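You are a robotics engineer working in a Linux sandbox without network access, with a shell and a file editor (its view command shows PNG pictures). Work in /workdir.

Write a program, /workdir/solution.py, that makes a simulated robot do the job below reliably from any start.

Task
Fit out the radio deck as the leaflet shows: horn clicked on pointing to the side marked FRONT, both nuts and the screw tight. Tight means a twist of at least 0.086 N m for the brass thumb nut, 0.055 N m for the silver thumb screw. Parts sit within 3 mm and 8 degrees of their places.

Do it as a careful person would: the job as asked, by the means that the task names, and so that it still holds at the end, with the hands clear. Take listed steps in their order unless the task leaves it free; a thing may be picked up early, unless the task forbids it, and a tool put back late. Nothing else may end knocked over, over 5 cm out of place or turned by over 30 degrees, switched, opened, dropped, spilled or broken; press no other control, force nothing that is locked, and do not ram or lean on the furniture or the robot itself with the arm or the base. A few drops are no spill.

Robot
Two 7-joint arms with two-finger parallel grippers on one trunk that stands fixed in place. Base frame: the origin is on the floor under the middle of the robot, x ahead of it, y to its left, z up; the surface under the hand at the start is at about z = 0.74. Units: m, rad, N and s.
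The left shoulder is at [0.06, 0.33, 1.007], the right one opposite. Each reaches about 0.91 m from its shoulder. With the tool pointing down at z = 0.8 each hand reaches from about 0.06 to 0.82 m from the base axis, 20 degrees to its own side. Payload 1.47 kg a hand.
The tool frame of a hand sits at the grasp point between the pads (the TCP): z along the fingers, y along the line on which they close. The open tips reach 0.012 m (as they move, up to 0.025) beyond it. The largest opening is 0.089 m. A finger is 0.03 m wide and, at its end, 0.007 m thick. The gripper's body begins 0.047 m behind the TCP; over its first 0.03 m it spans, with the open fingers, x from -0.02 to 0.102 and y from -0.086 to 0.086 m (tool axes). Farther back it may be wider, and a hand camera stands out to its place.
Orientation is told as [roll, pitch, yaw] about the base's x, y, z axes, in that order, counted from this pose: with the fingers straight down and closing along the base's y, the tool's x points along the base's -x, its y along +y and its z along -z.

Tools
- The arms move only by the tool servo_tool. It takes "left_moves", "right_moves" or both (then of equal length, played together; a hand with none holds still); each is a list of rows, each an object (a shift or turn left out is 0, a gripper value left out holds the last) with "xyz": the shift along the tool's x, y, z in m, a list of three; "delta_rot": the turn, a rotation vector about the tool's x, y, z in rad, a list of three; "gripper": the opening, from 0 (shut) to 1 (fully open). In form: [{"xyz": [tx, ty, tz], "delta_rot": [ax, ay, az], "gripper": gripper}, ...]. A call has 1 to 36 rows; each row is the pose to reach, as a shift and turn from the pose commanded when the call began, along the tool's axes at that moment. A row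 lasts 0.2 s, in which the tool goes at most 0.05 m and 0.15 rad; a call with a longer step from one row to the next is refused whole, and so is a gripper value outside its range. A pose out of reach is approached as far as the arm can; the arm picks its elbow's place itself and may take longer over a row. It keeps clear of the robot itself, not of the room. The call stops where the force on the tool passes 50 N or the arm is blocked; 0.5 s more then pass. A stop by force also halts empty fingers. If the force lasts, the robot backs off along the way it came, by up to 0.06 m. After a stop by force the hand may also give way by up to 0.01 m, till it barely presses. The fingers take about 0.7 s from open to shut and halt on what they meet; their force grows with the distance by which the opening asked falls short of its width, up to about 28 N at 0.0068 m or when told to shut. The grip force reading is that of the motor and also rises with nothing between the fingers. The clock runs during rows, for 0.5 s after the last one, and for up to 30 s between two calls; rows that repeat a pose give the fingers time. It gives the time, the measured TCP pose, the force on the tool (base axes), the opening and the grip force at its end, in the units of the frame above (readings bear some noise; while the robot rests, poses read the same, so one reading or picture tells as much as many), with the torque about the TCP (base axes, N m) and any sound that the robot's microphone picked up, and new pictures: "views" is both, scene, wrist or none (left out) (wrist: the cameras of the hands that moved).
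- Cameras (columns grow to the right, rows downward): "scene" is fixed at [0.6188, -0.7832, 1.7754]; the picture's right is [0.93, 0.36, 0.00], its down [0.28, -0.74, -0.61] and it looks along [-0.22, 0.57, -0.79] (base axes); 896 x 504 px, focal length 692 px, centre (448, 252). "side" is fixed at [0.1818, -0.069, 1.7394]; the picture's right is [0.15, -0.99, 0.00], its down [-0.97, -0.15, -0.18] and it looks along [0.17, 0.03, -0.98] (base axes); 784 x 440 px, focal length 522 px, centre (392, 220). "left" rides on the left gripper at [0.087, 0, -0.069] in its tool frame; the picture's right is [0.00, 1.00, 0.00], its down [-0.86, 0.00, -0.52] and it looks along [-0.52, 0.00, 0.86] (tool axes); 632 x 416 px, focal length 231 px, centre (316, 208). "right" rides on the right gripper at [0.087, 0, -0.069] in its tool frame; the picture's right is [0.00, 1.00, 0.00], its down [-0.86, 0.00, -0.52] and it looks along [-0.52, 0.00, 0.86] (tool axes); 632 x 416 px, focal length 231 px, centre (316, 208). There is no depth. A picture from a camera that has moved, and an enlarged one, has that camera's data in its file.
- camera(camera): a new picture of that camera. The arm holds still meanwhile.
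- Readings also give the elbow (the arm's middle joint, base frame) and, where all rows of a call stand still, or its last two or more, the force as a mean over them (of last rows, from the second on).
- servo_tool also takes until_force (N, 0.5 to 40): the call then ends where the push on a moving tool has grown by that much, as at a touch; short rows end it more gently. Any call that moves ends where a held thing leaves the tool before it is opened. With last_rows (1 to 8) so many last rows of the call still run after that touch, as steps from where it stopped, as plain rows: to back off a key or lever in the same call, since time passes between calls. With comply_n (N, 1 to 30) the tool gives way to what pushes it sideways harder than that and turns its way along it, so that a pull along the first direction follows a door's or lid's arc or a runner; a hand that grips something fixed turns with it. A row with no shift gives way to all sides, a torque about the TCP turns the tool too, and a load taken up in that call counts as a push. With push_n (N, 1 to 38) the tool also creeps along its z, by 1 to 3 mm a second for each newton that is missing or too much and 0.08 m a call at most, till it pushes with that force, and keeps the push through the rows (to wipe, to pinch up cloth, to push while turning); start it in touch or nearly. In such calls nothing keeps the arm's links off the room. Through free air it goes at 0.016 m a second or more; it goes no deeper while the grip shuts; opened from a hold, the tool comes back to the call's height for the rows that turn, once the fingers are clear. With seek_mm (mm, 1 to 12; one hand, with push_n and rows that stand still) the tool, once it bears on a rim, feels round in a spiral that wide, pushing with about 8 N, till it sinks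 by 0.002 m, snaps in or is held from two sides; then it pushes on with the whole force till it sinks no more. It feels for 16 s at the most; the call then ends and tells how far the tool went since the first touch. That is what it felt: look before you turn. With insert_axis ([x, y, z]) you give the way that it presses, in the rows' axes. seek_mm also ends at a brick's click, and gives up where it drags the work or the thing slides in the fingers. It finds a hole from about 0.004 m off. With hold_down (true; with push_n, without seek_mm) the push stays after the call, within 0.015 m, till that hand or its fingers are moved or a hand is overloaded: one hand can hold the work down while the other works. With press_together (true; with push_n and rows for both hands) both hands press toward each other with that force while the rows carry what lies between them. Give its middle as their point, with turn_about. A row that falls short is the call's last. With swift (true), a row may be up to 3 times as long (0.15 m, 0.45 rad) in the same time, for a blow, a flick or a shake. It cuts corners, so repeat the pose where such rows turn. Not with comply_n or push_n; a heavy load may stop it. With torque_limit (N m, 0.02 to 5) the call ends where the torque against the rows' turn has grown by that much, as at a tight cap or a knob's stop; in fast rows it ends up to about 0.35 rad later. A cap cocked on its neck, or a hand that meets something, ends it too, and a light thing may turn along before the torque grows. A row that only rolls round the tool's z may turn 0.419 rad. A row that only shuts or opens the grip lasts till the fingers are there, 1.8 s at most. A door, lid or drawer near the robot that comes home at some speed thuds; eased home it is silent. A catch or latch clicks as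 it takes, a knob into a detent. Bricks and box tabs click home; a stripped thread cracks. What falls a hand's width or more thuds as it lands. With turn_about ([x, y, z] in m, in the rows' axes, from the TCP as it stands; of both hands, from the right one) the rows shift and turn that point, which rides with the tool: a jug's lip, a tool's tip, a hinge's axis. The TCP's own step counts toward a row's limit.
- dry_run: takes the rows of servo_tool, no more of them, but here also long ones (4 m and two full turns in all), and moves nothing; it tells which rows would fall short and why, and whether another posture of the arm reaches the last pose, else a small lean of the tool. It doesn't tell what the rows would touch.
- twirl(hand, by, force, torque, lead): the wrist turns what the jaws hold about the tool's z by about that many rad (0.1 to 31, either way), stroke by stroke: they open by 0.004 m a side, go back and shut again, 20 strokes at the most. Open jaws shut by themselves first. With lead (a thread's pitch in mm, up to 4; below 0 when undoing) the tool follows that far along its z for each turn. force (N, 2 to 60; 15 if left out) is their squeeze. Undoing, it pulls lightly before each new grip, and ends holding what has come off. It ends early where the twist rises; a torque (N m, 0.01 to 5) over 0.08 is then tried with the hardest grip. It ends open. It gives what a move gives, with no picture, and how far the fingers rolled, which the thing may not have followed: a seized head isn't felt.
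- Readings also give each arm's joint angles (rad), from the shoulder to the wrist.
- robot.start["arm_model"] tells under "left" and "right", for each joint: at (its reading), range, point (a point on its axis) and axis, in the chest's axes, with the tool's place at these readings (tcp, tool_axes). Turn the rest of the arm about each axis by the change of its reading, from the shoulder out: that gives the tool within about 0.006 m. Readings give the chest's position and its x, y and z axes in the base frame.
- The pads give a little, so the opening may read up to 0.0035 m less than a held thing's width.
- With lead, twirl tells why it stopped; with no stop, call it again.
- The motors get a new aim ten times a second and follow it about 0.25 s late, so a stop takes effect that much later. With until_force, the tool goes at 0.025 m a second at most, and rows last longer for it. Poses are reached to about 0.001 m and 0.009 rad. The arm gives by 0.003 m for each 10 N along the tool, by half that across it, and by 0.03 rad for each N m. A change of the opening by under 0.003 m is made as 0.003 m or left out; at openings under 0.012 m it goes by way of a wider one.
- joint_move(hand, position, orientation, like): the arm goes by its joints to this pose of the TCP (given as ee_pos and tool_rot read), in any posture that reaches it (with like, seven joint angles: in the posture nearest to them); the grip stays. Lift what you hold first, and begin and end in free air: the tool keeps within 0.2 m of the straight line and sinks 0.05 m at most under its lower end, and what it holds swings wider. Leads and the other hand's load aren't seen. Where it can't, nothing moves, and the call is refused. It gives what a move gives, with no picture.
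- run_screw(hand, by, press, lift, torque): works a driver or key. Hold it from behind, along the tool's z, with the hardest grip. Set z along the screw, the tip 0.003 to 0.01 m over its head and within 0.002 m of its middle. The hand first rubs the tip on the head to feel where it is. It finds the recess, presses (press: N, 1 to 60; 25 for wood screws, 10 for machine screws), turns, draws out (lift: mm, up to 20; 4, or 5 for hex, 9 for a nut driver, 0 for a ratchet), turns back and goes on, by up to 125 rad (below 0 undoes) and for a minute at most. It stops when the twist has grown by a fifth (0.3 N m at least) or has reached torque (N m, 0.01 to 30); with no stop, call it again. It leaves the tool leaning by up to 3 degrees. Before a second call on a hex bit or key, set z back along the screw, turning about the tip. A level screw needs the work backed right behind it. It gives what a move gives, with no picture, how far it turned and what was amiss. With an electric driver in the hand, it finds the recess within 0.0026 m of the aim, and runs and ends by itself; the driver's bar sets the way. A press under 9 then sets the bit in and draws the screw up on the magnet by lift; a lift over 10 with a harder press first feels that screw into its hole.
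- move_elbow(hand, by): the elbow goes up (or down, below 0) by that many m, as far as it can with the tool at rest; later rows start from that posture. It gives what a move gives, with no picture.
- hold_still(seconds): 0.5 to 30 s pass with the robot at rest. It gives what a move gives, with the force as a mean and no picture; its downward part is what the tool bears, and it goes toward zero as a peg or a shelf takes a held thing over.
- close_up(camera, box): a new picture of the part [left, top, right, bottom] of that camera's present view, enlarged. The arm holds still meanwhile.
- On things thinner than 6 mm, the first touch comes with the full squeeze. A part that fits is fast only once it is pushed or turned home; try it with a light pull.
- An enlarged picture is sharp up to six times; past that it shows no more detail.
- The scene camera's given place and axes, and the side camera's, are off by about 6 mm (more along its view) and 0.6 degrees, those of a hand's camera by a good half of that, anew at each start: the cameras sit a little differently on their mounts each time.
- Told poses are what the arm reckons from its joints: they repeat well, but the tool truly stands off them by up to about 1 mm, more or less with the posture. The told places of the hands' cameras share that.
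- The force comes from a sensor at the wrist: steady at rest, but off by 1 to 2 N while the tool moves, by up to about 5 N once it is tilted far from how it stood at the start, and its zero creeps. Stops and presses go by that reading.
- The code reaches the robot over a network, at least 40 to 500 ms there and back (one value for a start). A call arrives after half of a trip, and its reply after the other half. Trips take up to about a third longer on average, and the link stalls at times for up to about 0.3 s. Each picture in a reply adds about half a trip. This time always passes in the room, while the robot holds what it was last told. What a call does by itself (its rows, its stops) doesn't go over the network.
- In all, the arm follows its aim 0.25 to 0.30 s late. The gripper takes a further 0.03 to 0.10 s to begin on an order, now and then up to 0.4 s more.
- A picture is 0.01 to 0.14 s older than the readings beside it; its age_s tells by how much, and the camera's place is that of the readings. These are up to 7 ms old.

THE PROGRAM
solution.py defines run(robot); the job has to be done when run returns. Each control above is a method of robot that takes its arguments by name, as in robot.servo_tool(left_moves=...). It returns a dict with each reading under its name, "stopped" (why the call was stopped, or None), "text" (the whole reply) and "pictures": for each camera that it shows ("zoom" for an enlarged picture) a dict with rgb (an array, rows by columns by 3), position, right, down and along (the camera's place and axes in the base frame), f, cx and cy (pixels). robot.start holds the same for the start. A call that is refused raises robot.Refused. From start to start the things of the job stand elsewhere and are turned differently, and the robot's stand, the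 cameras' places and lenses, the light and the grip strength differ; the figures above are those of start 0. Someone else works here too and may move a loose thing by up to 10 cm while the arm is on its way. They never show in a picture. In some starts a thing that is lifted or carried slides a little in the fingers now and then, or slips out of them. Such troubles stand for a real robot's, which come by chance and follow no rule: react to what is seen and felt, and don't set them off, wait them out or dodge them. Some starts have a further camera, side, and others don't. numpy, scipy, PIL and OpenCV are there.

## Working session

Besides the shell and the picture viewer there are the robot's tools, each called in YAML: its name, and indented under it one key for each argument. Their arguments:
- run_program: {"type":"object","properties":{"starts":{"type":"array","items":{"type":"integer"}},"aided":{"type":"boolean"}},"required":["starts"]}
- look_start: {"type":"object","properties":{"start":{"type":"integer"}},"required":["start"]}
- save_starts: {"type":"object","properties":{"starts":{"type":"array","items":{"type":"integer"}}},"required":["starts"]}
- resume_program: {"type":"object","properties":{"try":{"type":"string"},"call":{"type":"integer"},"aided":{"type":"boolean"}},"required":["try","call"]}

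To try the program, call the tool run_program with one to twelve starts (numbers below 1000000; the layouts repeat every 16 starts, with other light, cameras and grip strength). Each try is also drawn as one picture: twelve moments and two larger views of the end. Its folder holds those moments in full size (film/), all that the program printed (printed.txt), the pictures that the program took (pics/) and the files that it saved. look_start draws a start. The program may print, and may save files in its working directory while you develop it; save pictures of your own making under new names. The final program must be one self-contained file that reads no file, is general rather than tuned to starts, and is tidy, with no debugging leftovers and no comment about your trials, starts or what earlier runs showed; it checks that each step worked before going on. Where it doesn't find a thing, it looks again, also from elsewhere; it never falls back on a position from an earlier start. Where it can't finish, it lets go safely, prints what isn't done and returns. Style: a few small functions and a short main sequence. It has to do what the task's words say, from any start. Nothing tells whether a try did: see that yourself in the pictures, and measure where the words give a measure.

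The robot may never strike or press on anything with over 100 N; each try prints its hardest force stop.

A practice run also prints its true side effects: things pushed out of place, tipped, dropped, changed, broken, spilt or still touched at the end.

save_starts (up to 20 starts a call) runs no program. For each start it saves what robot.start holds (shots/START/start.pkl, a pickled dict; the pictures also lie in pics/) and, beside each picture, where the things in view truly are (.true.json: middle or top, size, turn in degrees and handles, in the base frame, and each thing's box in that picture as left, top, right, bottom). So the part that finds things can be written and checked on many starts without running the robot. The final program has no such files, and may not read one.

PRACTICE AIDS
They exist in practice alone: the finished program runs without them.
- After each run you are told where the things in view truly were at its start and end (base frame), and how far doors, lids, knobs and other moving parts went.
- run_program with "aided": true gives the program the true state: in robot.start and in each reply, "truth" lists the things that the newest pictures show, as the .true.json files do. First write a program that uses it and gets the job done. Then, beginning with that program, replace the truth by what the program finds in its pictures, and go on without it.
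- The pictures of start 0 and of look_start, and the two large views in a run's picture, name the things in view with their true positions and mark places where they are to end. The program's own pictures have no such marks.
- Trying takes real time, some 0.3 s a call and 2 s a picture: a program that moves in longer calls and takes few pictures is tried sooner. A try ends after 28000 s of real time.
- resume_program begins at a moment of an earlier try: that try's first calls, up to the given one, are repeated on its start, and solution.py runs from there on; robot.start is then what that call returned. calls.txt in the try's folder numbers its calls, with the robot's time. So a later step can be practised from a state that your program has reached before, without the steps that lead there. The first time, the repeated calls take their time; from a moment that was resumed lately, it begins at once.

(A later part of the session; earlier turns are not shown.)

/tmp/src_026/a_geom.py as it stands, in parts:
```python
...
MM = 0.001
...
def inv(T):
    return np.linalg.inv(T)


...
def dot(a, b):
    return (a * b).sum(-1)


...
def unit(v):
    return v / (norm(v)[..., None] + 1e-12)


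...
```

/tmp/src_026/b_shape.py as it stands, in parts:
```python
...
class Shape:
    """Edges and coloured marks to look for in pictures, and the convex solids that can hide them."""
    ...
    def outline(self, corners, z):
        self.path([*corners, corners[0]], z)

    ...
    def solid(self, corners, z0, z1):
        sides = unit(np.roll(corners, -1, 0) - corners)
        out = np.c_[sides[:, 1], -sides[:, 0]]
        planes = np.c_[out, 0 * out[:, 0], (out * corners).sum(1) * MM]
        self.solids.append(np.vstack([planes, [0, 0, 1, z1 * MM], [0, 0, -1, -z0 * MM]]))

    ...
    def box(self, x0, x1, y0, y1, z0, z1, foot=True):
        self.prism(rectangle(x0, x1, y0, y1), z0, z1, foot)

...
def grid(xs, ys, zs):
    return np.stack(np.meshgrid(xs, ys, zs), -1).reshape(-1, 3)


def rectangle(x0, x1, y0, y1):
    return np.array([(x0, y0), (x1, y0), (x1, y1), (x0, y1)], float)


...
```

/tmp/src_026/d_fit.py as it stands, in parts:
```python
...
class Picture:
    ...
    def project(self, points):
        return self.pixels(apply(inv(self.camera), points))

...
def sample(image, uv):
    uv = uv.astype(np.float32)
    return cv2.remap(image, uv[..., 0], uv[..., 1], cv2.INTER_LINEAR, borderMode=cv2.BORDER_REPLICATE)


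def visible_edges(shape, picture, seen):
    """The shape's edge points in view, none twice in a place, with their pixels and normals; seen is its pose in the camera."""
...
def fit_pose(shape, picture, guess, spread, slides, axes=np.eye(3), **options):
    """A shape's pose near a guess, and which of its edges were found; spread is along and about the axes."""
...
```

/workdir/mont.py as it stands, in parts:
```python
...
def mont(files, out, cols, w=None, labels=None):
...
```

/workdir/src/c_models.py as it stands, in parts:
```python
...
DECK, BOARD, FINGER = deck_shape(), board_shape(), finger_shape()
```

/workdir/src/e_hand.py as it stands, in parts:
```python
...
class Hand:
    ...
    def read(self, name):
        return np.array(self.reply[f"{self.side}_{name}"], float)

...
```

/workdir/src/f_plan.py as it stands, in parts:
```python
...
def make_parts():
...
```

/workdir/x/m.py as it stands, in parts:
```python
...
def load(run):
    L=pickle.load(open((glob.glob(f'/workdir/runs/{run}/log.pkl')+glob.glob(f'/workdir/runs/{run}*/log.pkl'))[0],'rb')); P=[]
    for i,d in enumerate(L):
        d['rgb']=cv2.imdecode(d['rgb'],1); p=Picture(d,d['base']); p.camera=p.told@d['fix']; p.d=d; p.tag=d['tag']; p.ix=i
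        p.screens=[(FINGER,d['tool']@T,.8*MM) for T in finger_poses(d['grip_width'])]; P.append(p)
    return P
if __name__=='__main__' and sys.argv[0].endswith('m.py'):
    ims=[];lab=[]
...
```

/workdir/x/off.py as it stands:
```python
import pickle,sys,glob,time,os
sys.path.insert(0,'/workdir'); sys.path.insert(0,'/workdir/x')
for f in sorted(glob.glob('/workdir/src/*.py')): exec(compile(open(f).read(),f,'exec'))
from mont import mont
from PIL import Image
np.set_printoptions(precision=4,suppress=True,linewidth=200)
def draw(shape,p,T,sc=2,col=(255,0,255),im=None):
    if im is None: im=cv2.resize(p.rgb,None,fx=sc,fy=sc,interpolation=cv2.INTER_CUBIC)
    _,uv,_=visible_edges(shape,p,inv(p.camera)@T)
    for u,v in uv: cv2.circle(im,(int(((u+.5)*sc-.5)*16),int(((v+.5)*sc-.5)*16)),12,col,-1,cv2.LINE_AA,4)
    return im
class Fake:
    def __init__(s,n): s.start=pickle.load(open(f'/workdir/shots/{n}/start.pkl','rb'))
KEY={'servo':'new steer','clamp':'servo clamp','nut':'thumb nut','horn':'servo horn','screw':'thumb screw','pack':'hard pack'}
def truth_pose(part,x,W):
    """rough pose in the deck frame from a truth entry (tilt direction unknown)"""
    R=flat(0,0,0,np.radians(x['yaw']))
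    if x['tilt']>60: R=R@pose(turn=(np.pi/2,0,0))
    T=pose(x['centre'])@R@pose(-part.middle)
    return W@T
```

View /workdir/v/a.png

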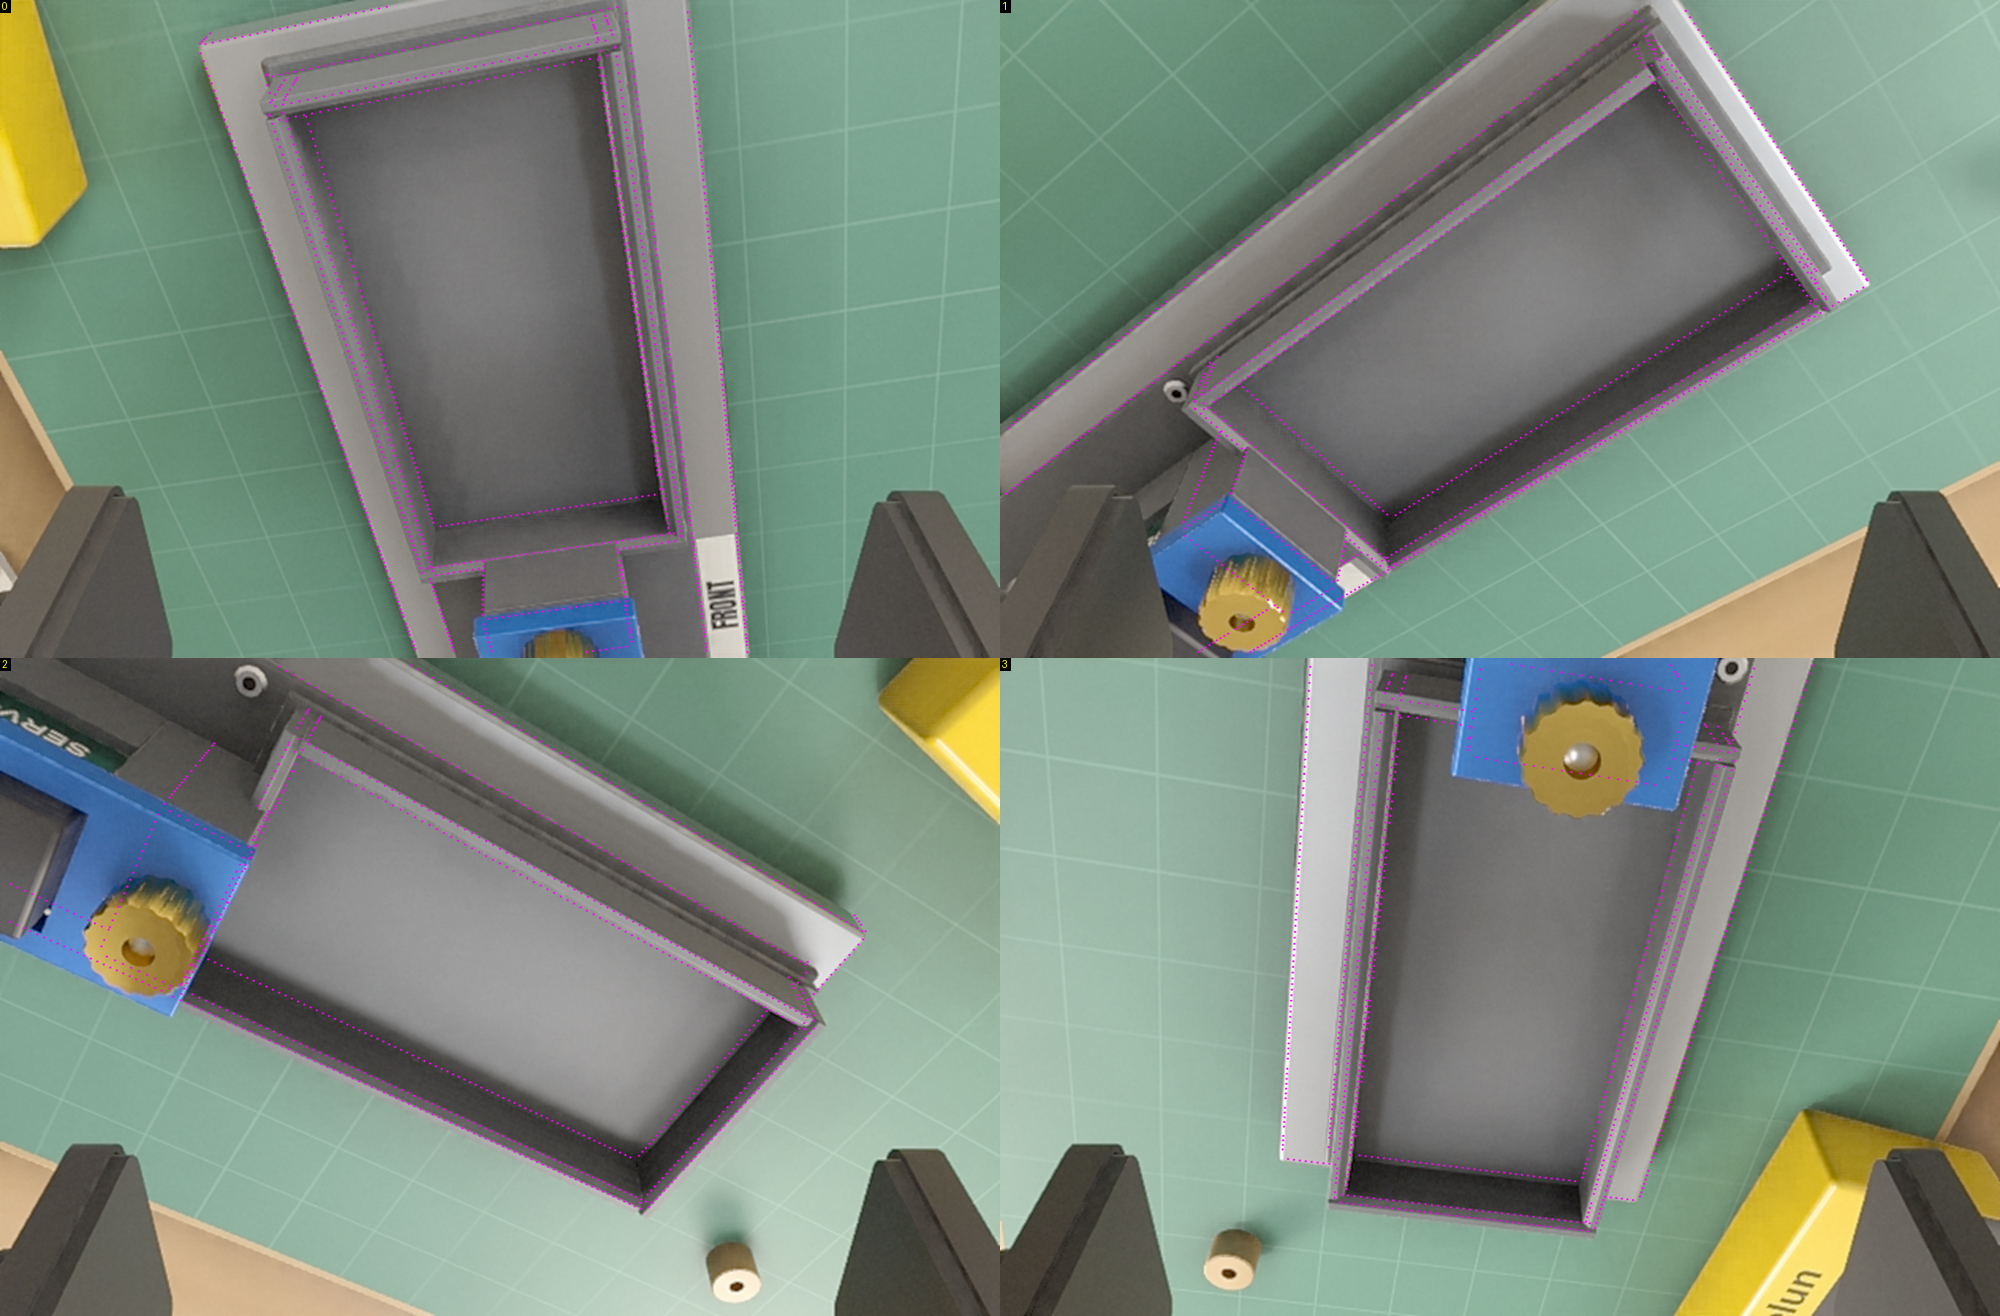

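```bash
cd /workdir; cat > x/t7.py <<'EOF'
exec(open('x/m.py').read().split("if __name__")[0])
P=[p for p in load('028') if p.tag in('tray','wide')]
parts=make_parts()
for p in P:
    p.screens+=[(q.shape,T,-.2*MM) for q,(n,T,s) in zip(parts,p.d['parts'])]
    D,f=fit_pose(DECK,p,np.eye(4),(0.002, 0.002, 0.0005, 0.001, 0.001, 0.01), (4, 2)); p.camera=inv(D)@p.camera
# for each straight edge direction, scan (lateral, z) for the places where all views see an edge
import matplotlib; matplotlib.use('Agg'); import matplotlib.pyplot as plt
fig,ax=plt.subplots(2,2,figsize=(18,13))
def scan(a,mk,us,zs,title):
    S=np.zeros((len(zs),len(us))); N=0
    for p in P[::2]:
        g=cv2.GaussianBlur(np.log(p.rgb.astype(np.float32)+10).mean(2),(0,0),.7); gx,gy=cv2.Sobel(g,cv2.CV_32F,1,0),cv2.Sobel(g,cv2.CV_32F,0,1)
        pts=np.array([[mk(u,z) for u in us] for z in zs])*MM; uv=p.project(pts); t=unit(uv[:,:,-1]-uv[:,:,0]); sh=uv.shape[:3]
        uv=uv.reshape(-1,sh[2],2); r=(sample(gx,uv).reshape(sh)*t[...,1:]-sample(gy,uv).reshape(sh)*t[...,:1])
        S+=np.minimum(abs(np.median(r,2)),.5)**.7
    a.imshow(S,origin='lower',extent=(us[0],us[-1],zs[0],zs[-1])); a.set_title(title); a.grid(alpha=.2); a.minorticks_on()
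zs=np.arange(9,34,.12)
scan(ax[0,0],lambda u,z:[(x,u,z) for x in np.linspace(20,80,15)],np.arange(21,43,.12),zs,'+y')
scan(ax[0,1],lambda u,z:[(x,-u,z) for x in np.linspace(20,80,15)],np.arange(21,43,.12),zs,'-y')
scan(ax[1,0],lambda u,z:[(u,y,z) for y in np.linspace(-20,20,15)],np.arange(84,104,.12),zs,'+x')
scan(ax[1,1],lambda u,z:[(u,y,z) for y in np.r_[np.linspace(-23,-17,7),np.linspace(17,23,7)]],np.arange(-16,4,.12),zs,'-x')
plt.tight_layout(); plt.savefig('v/a.png',dpi=75)
EOF
python x/t7.py
```

```text
Traceback (most recent call last):
  File "/workdir/x/t7.py", line 8, in <module>
    import matplotlib; matplotlib.use('Agg'); import matplotlib.pyplot as plt
    ^^^^^^^^^^^^^^^^^
ModuleNotFoundError: No module named 'matplotlib'
```

View /workdir/v/a.png

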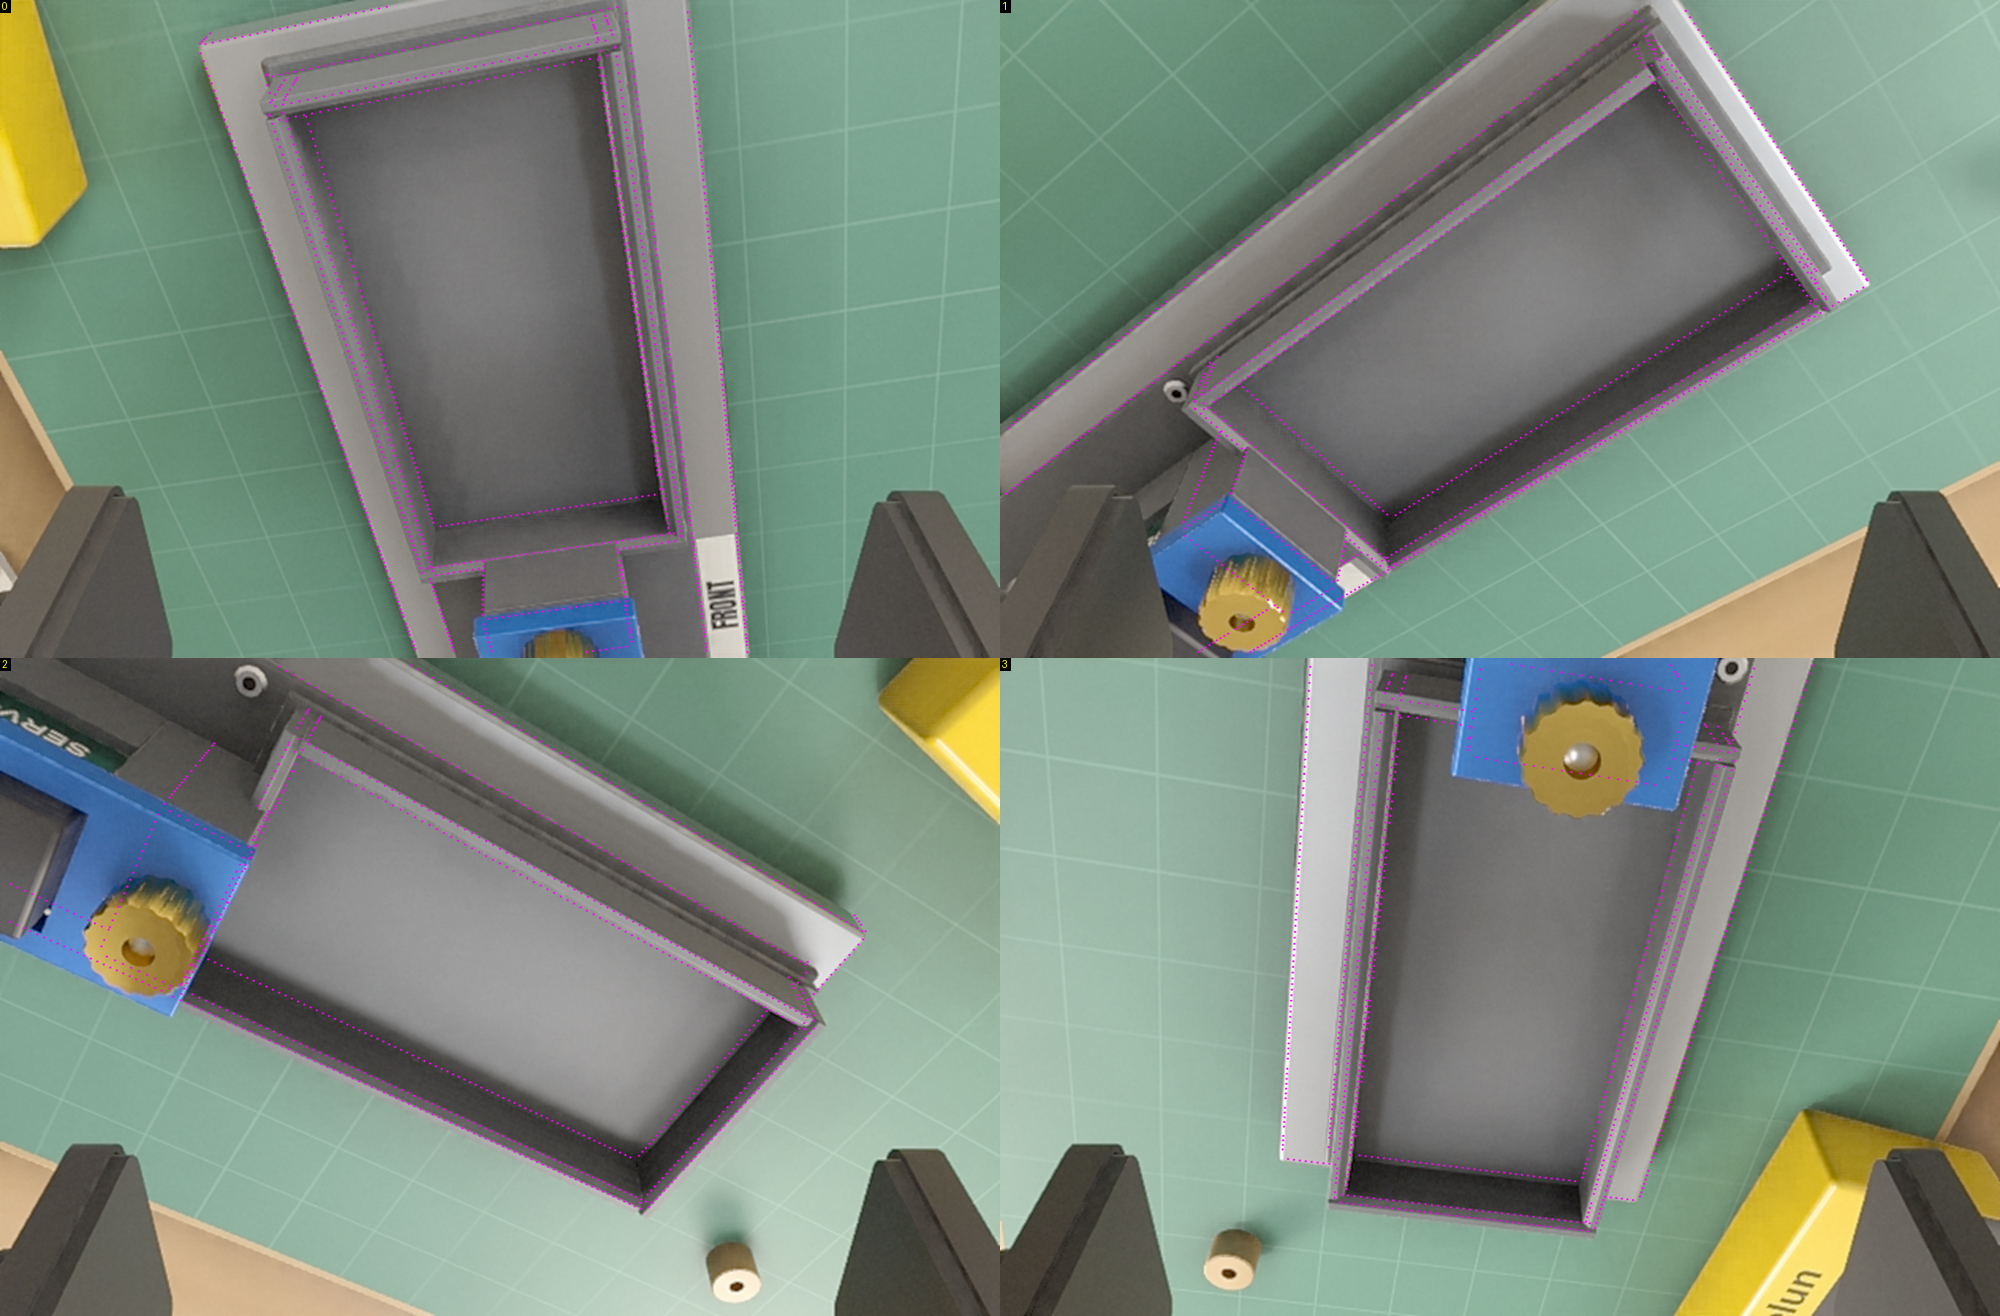

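```bash
cd /workdir; python - <<'EOF'
s=open('x/t7.py').read()
s=s.replace("import matplotlib; matplotlib.use('Agg'); import matplotlib.pyplot as plt\nfig,ax=plt.subplots(2,2,figsize=(18,13))","ax=np.zeros((2,2)); ims=[]; lab=[]")
s=s.replace("    a.imshow(S,origin='lower',extent=(us[0],us[-1],zs[0],zs[-1])); a.set_title(title); a.grid(alpha=.2); a.minorticks_on()",
"""    im=cv2.resize(cv2.applyColorMap((S[::-1]/S.max()*255).astype(np.uint8),cv2.COLORMAP_VIRIDIS)[...,::-1],None,fx=3,fy=3)
    for u in range(int(us[0])+1,int(us[-1]),2): cv2.putText(im,str(u),(int((u-us[0])/.04)-8,im.shape[0]-12),0,.4,(255,255,255)); im[-8:,int((u-us[0])/.04)]=255
    for z in range(10,34,2): cv2.putText(im,str(z),(10,int((zs[-1]-z)/.04)+4),0,.4,(255,255,255)); im[int((zs[-1]-z)/.04),:8]=255
    ims.append(Image.fromarray(im)); lab.append(title)
    pk=np.argwhere((S==ndimage.maximum_filter(S,9))); pk=sorted(pk,key=lambda k:-S[tuple(k)])[:9]; print(title,[(round(float(us[j]),1),round(float(zs[i]),1),round(float(S[i,j]),2)) for i,j in pk])""")
s=s.replace("plt.tight_layout(); plt.savefig('v/a.png',dpi=75)","mont(ims,'v/a.png',4,480,labels=lab)")
open('x/t7.py','w').write(s)
EOF
python x/t7.py
```

```text
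Traceback (most recent call last):
  File "/workdir/x/t7.py", line 22, in <module>
    scan(ax[0,0],lambda u,z:[(x,u,z) for x in np.linspace(20,80,15)],np.arange(21,43,.12),zs,'+y')
    ~~~~^^^^^^^^^^^^^^^^^^^^^^^^^^^^^^^^^^^^^^^^^^^^^^^^^^^^^^^^^^^^^^^^^^^^^^^^^^^^^^^^^^^^^^^^^^
  File "/workdir/x/t7.py", line 14, in scan
    uv=uv.reshape(-1,sh[2],2); r=(sample(gx,uv).reshape(sh)*t[...,1:]-sample(gy,uv).reshape(sh)*t[...,:1])
                                  ~~~~~~^^^^^^^
  File "/workdir/src/d_fit.py", line 43, in sample
    return cv2.remap(image, uv[..., 0], uv[..., 1], cv2.INTER_LINEAR, borderMode=cv2.BORDER_REPLICATE)
           ~~~~~~~~~^^^^^^^^^^^^^^^^^^^^^^^^^^^^^^^^^^^^^^^^^^^^^^^^^^^^^^^^^^^^^^^^^^^^^^^^^^^^^^^^^^
cv2.error: OpenCV(4.12.0) /io/opencv/modules/imgproc/src/imgwarp.cpp:1713: error: (-215:Assertion failed) dst.cols < SHRT_MAX && dst.rows < SHRT_MAX && src.cols < SHRT_MAX && src.rows < SHRT_MAX in function 'remap'
```

View /workdir/v/a.png

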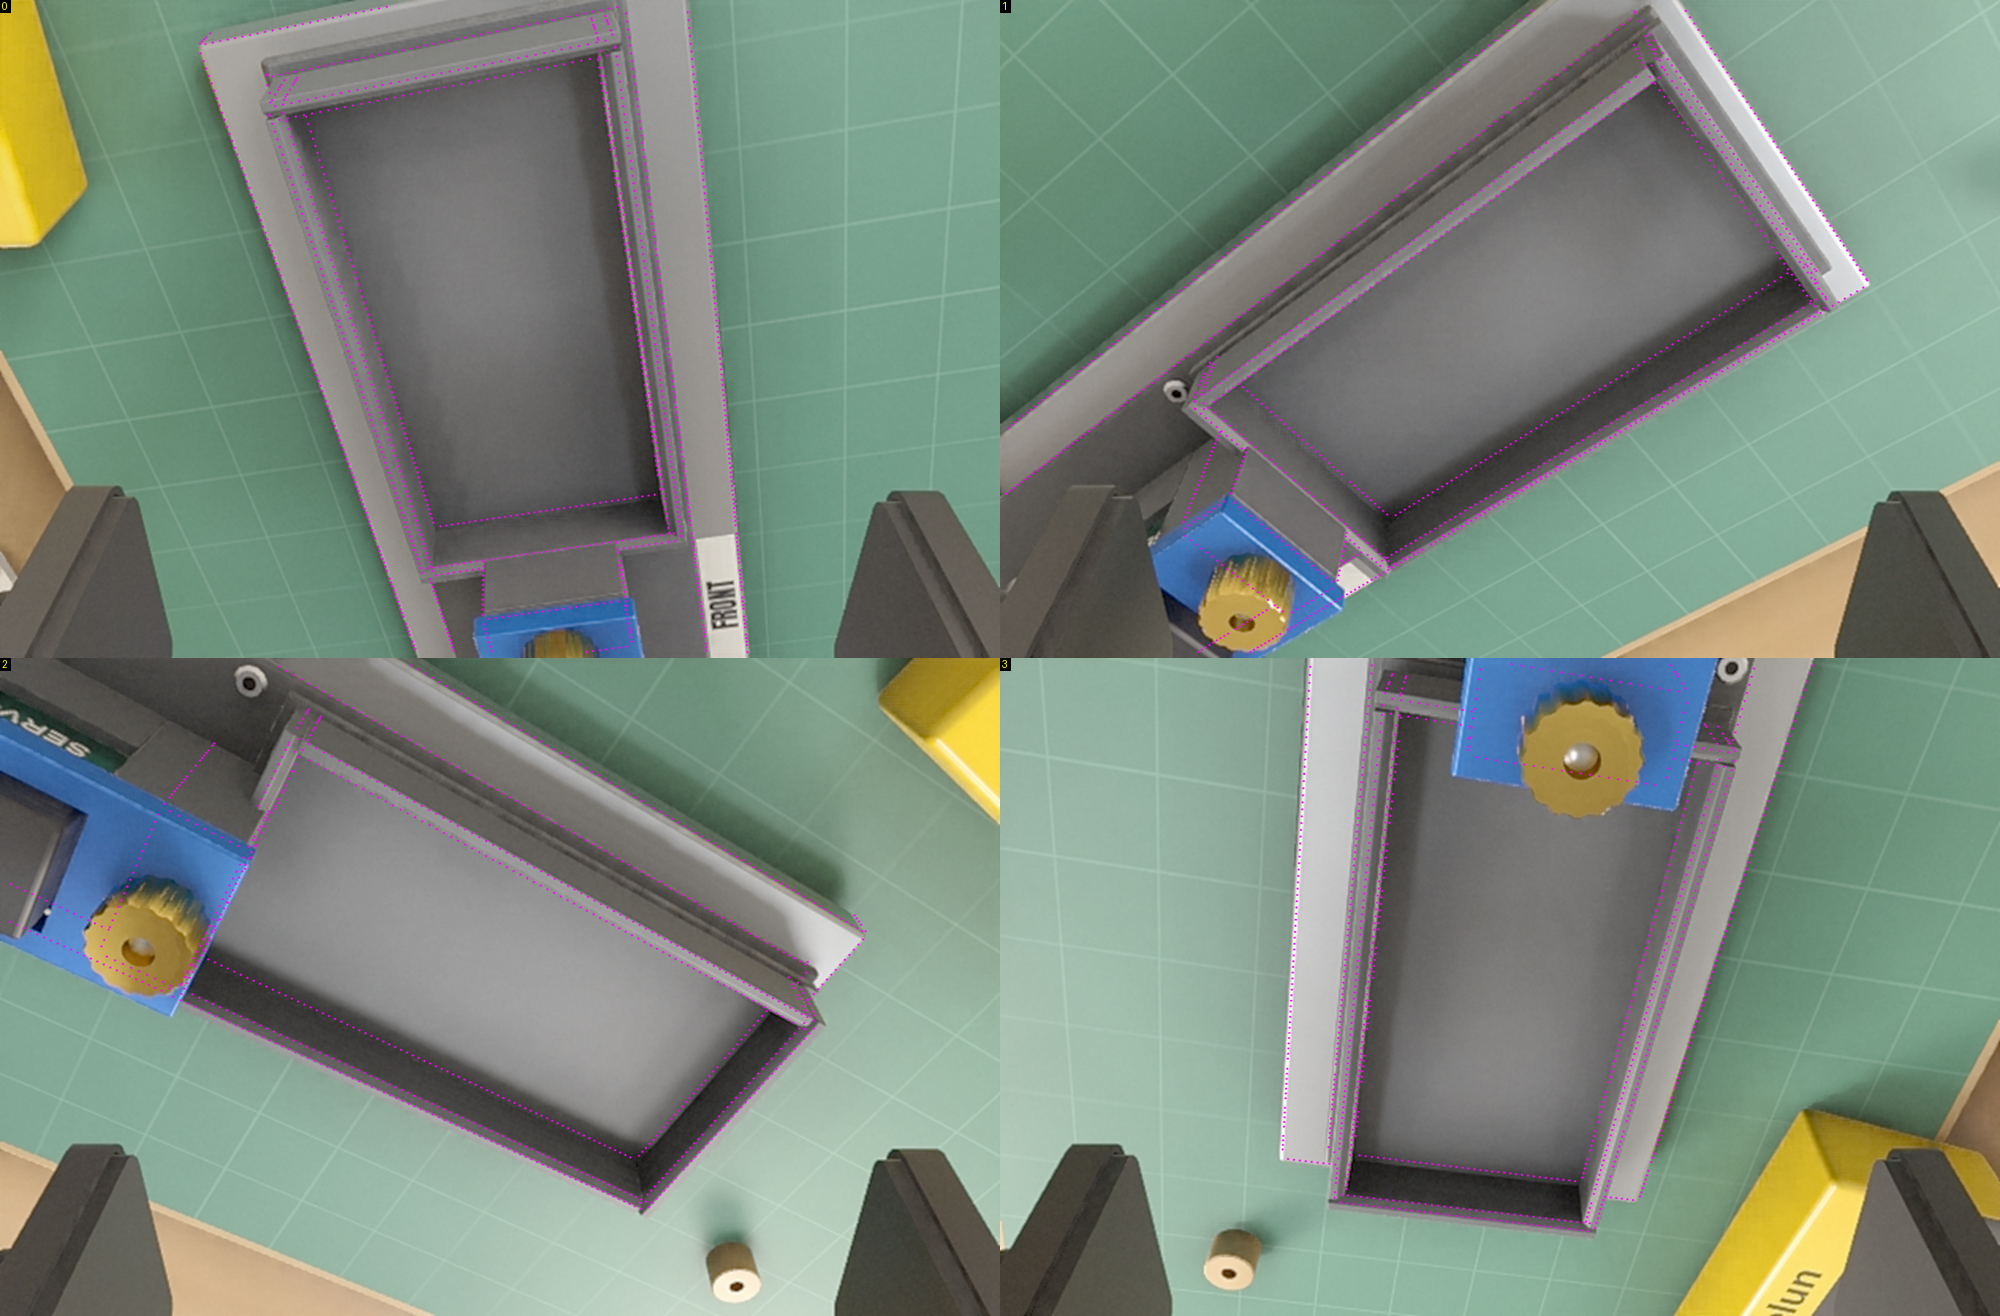

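```bash
cd /workdir; sed -i 's/uv=uv.reshape(-1,sh\[2\],2)/uv=uv.reshape(sh[0],-1,2)/' x/t7.py; python x/t7.py
```

```text
+y [(40.4, 11.6, 3.08), (40.3, 11.8, 3.08), (40.2, 11.9, 3.08), (40.3, 11.9, 3.08), (40.2, 12.0, 3.08), (40.3, 12.0, 3.08), (40.1, 12.1, 3.08), (40.2, 12.1, 3.08), (40.0, 12.2, 3.08)]
-y [(24.8, 9.0, 3.08), (25.4, 9.0, 3.08), (25.6, 9.0, 3.08), (25.7, 9.0, 3.08), (24.5, 9.1, 3.08), (24.8, 9.1, 3.08), (25.6, 9.1, 3.08), (25.7, 9.1, 3.08), (24.4, 9.2, 3.08)]
+x [(93.7, 14.8, 3.08), (93.6, 14.9, 3.08), (93.7, 14.9, 3.08), (93.8, 14.9, 3.08), (93.6, 15.0, 3.08), (93.7, 15.0, 3.08), (93.8, 15.0, 3.08), (93.6, 15.1, 3.08), (93.7, 15.1, 3.08)]
-x [(-9.3, 28.2, 3.08), (-9.3, 28.3, 3.08), (-9.2, 28.3, 3.08), (-9.3, 28.4, 3.08), (-9.2, 28.4, 3.08), (-9.0, 28.4, 3.08), (-9.4, 28.6, 3.08), (-9.3, 28.6, 3.08), (-9.2, 28.6, 3.08)]
```

```bash
cd /workdir; sed -i 's/np.minimum(abs(np.median(r,2)),.5)\*\*.7/np.log(1+abs(np.median(r,2))\/.15)/' x/t7.py; python x/t7.py
```

```text
+y [(40.1, 11.9, 12.12), (40.1, 11.0, 11.95), (39.5, 13.1, 10.92), (37.9, 17.0, 10.65), (32.4, 32.6, 10.52), (32.8, 31.4, 10.51), (27.2, 30.1, 10.22), (30.0, 21.4, 10.09), (24.4, 28.3, 9.99)]
-y [(23.4, 33.0, 12.11), (25.3, 30.4, 12.01), (24.6, 10.0, 11.86), (40.0, 10.4, 11.68), (24.2, 28.6, 11.65), (24.5, 11.4, 11.59), (23.5, 29.9, 11.34), (25.8, 26.3, 11.0), (24.1, 31.9, 10.87)]
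+x [(92.0, 28.1, 11.88), (94.1, 28.4, 11.11), (92.0, 31.0, 11.03), (93.7, 15.2, 11.02), (96.1, 24.8, 10.75), (91.4, 18.6, 10.47), (96.0, 10.8, 9.66), (93.4, 26.3, 9.65), (98.6, 21.1, 9.57)]
-x [(-9.3, 28.8, 11.33), (-9.8, 25.0, 9.46), (-8.3, 26.5, 9.25), (-7.6, 31.6, 9.11), (-10.8, 23.5, 9.0), (-6.5, 28.4, 8.55), (-5.2, 24.5, 8.24), (-5.0, 30.2, 7.86), (-8.0, 24.8, 7.65)]
```

```bash
cd /workdir; cat > x/t7.py <<'EOF'
exec(open('x/m.py').read().split("if __name__")[0])
P=[p for p in load('028') if p.tag in('tray',)]
parts=make_parts()
for p in P:
    p.screens+=[(q.shape,T,-.2*MM) for q,(n,T,s) in zip(parts,p.d['parts'])]
    D,f=fit_pose(DECK,p,np.eye(4),(0.002, 0.002, 0.0005, 0.001, 0.001, 0.01), (4, 2)); p.camera=inv(D)@p.camera
    g=cv2.GaussianBlur(np.log(p.rgb.astype(np.float32)+10).mean(2),(0,0),.8); p.g=np.dstack([cv2.Sobel(g,cv2.CV_32F,1,0),cv2.Sobel(g,cv2.CV_32F,0,1)])
def tray(v):
    x0,x1,hy,t,top,floor,bx1,by,bz=v
    s=Shape(1.3)
    s.box(-100, 100, -40, 40, 2, 11.1, foot=False)
    s.box(-96.1, bx1, -by, by, 11.1, bz, foot=False)
    s.box(x0-t,x0,-hy-t,hy+t,bz,top,foot=False); s.box(x1,x1+t,-hy-t,hy+t,bz,top,foot=False)
    for d in(-1,1): s.box(x0-t,x1+t,*sorted((d*hy,d*(hy+t))),bz,top,foot=False)
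    s.solid(rectangle(x0,x1,-hy,hy),bz,floor); s.outline(rectangle(x0+.1,x1-.1,.1-hy,hy-.1),floor)
    for d in (-1, 1):
        s.box(*sorted((-48 + d * 28.4, -48 + d * 41.15)), -13.55, 13.55, 14.3, 44.2, foot=False)
    return s
def score(v):
    s=tray(v); o=[]
    for p in P:
        _,uv,n=visible_edges(s,p,inv(p.camera)); o.append(np.log(1+abs(dot(sample(p.g,uv[None])[0],n))/.15))
    return np.concatenate(o).mean()
v=np.array([-6.4,90.6,24.3,2.4,28.7,17.5,93.5,29.9,14.3]); best=score(v); print(best)
for st in (.6,.3,.15):
  for _ in range(2):
    for i in range(len(v)):
        for d in (st,-st):
            w=v.copy(); w[i]+=d; sc=score(w)
            if sc>best: best,v=sc,w
  print(v,best)
EOF
python x/t7.py
```

```text
1.6840497744599743
[-7.  91.8 24.3  2.4 28.7 18.1 94.1 29.9 13.7] 1.810916933405612
[-7.  91.8 24.3  2.4 28.4 18.1 94.1 29.9 14. ] 1.8296886627450748
[-7.15 91.8  24.3   2.4  28.4  18.1  94.1  29.9  13.85] 1.8435615628564848
```

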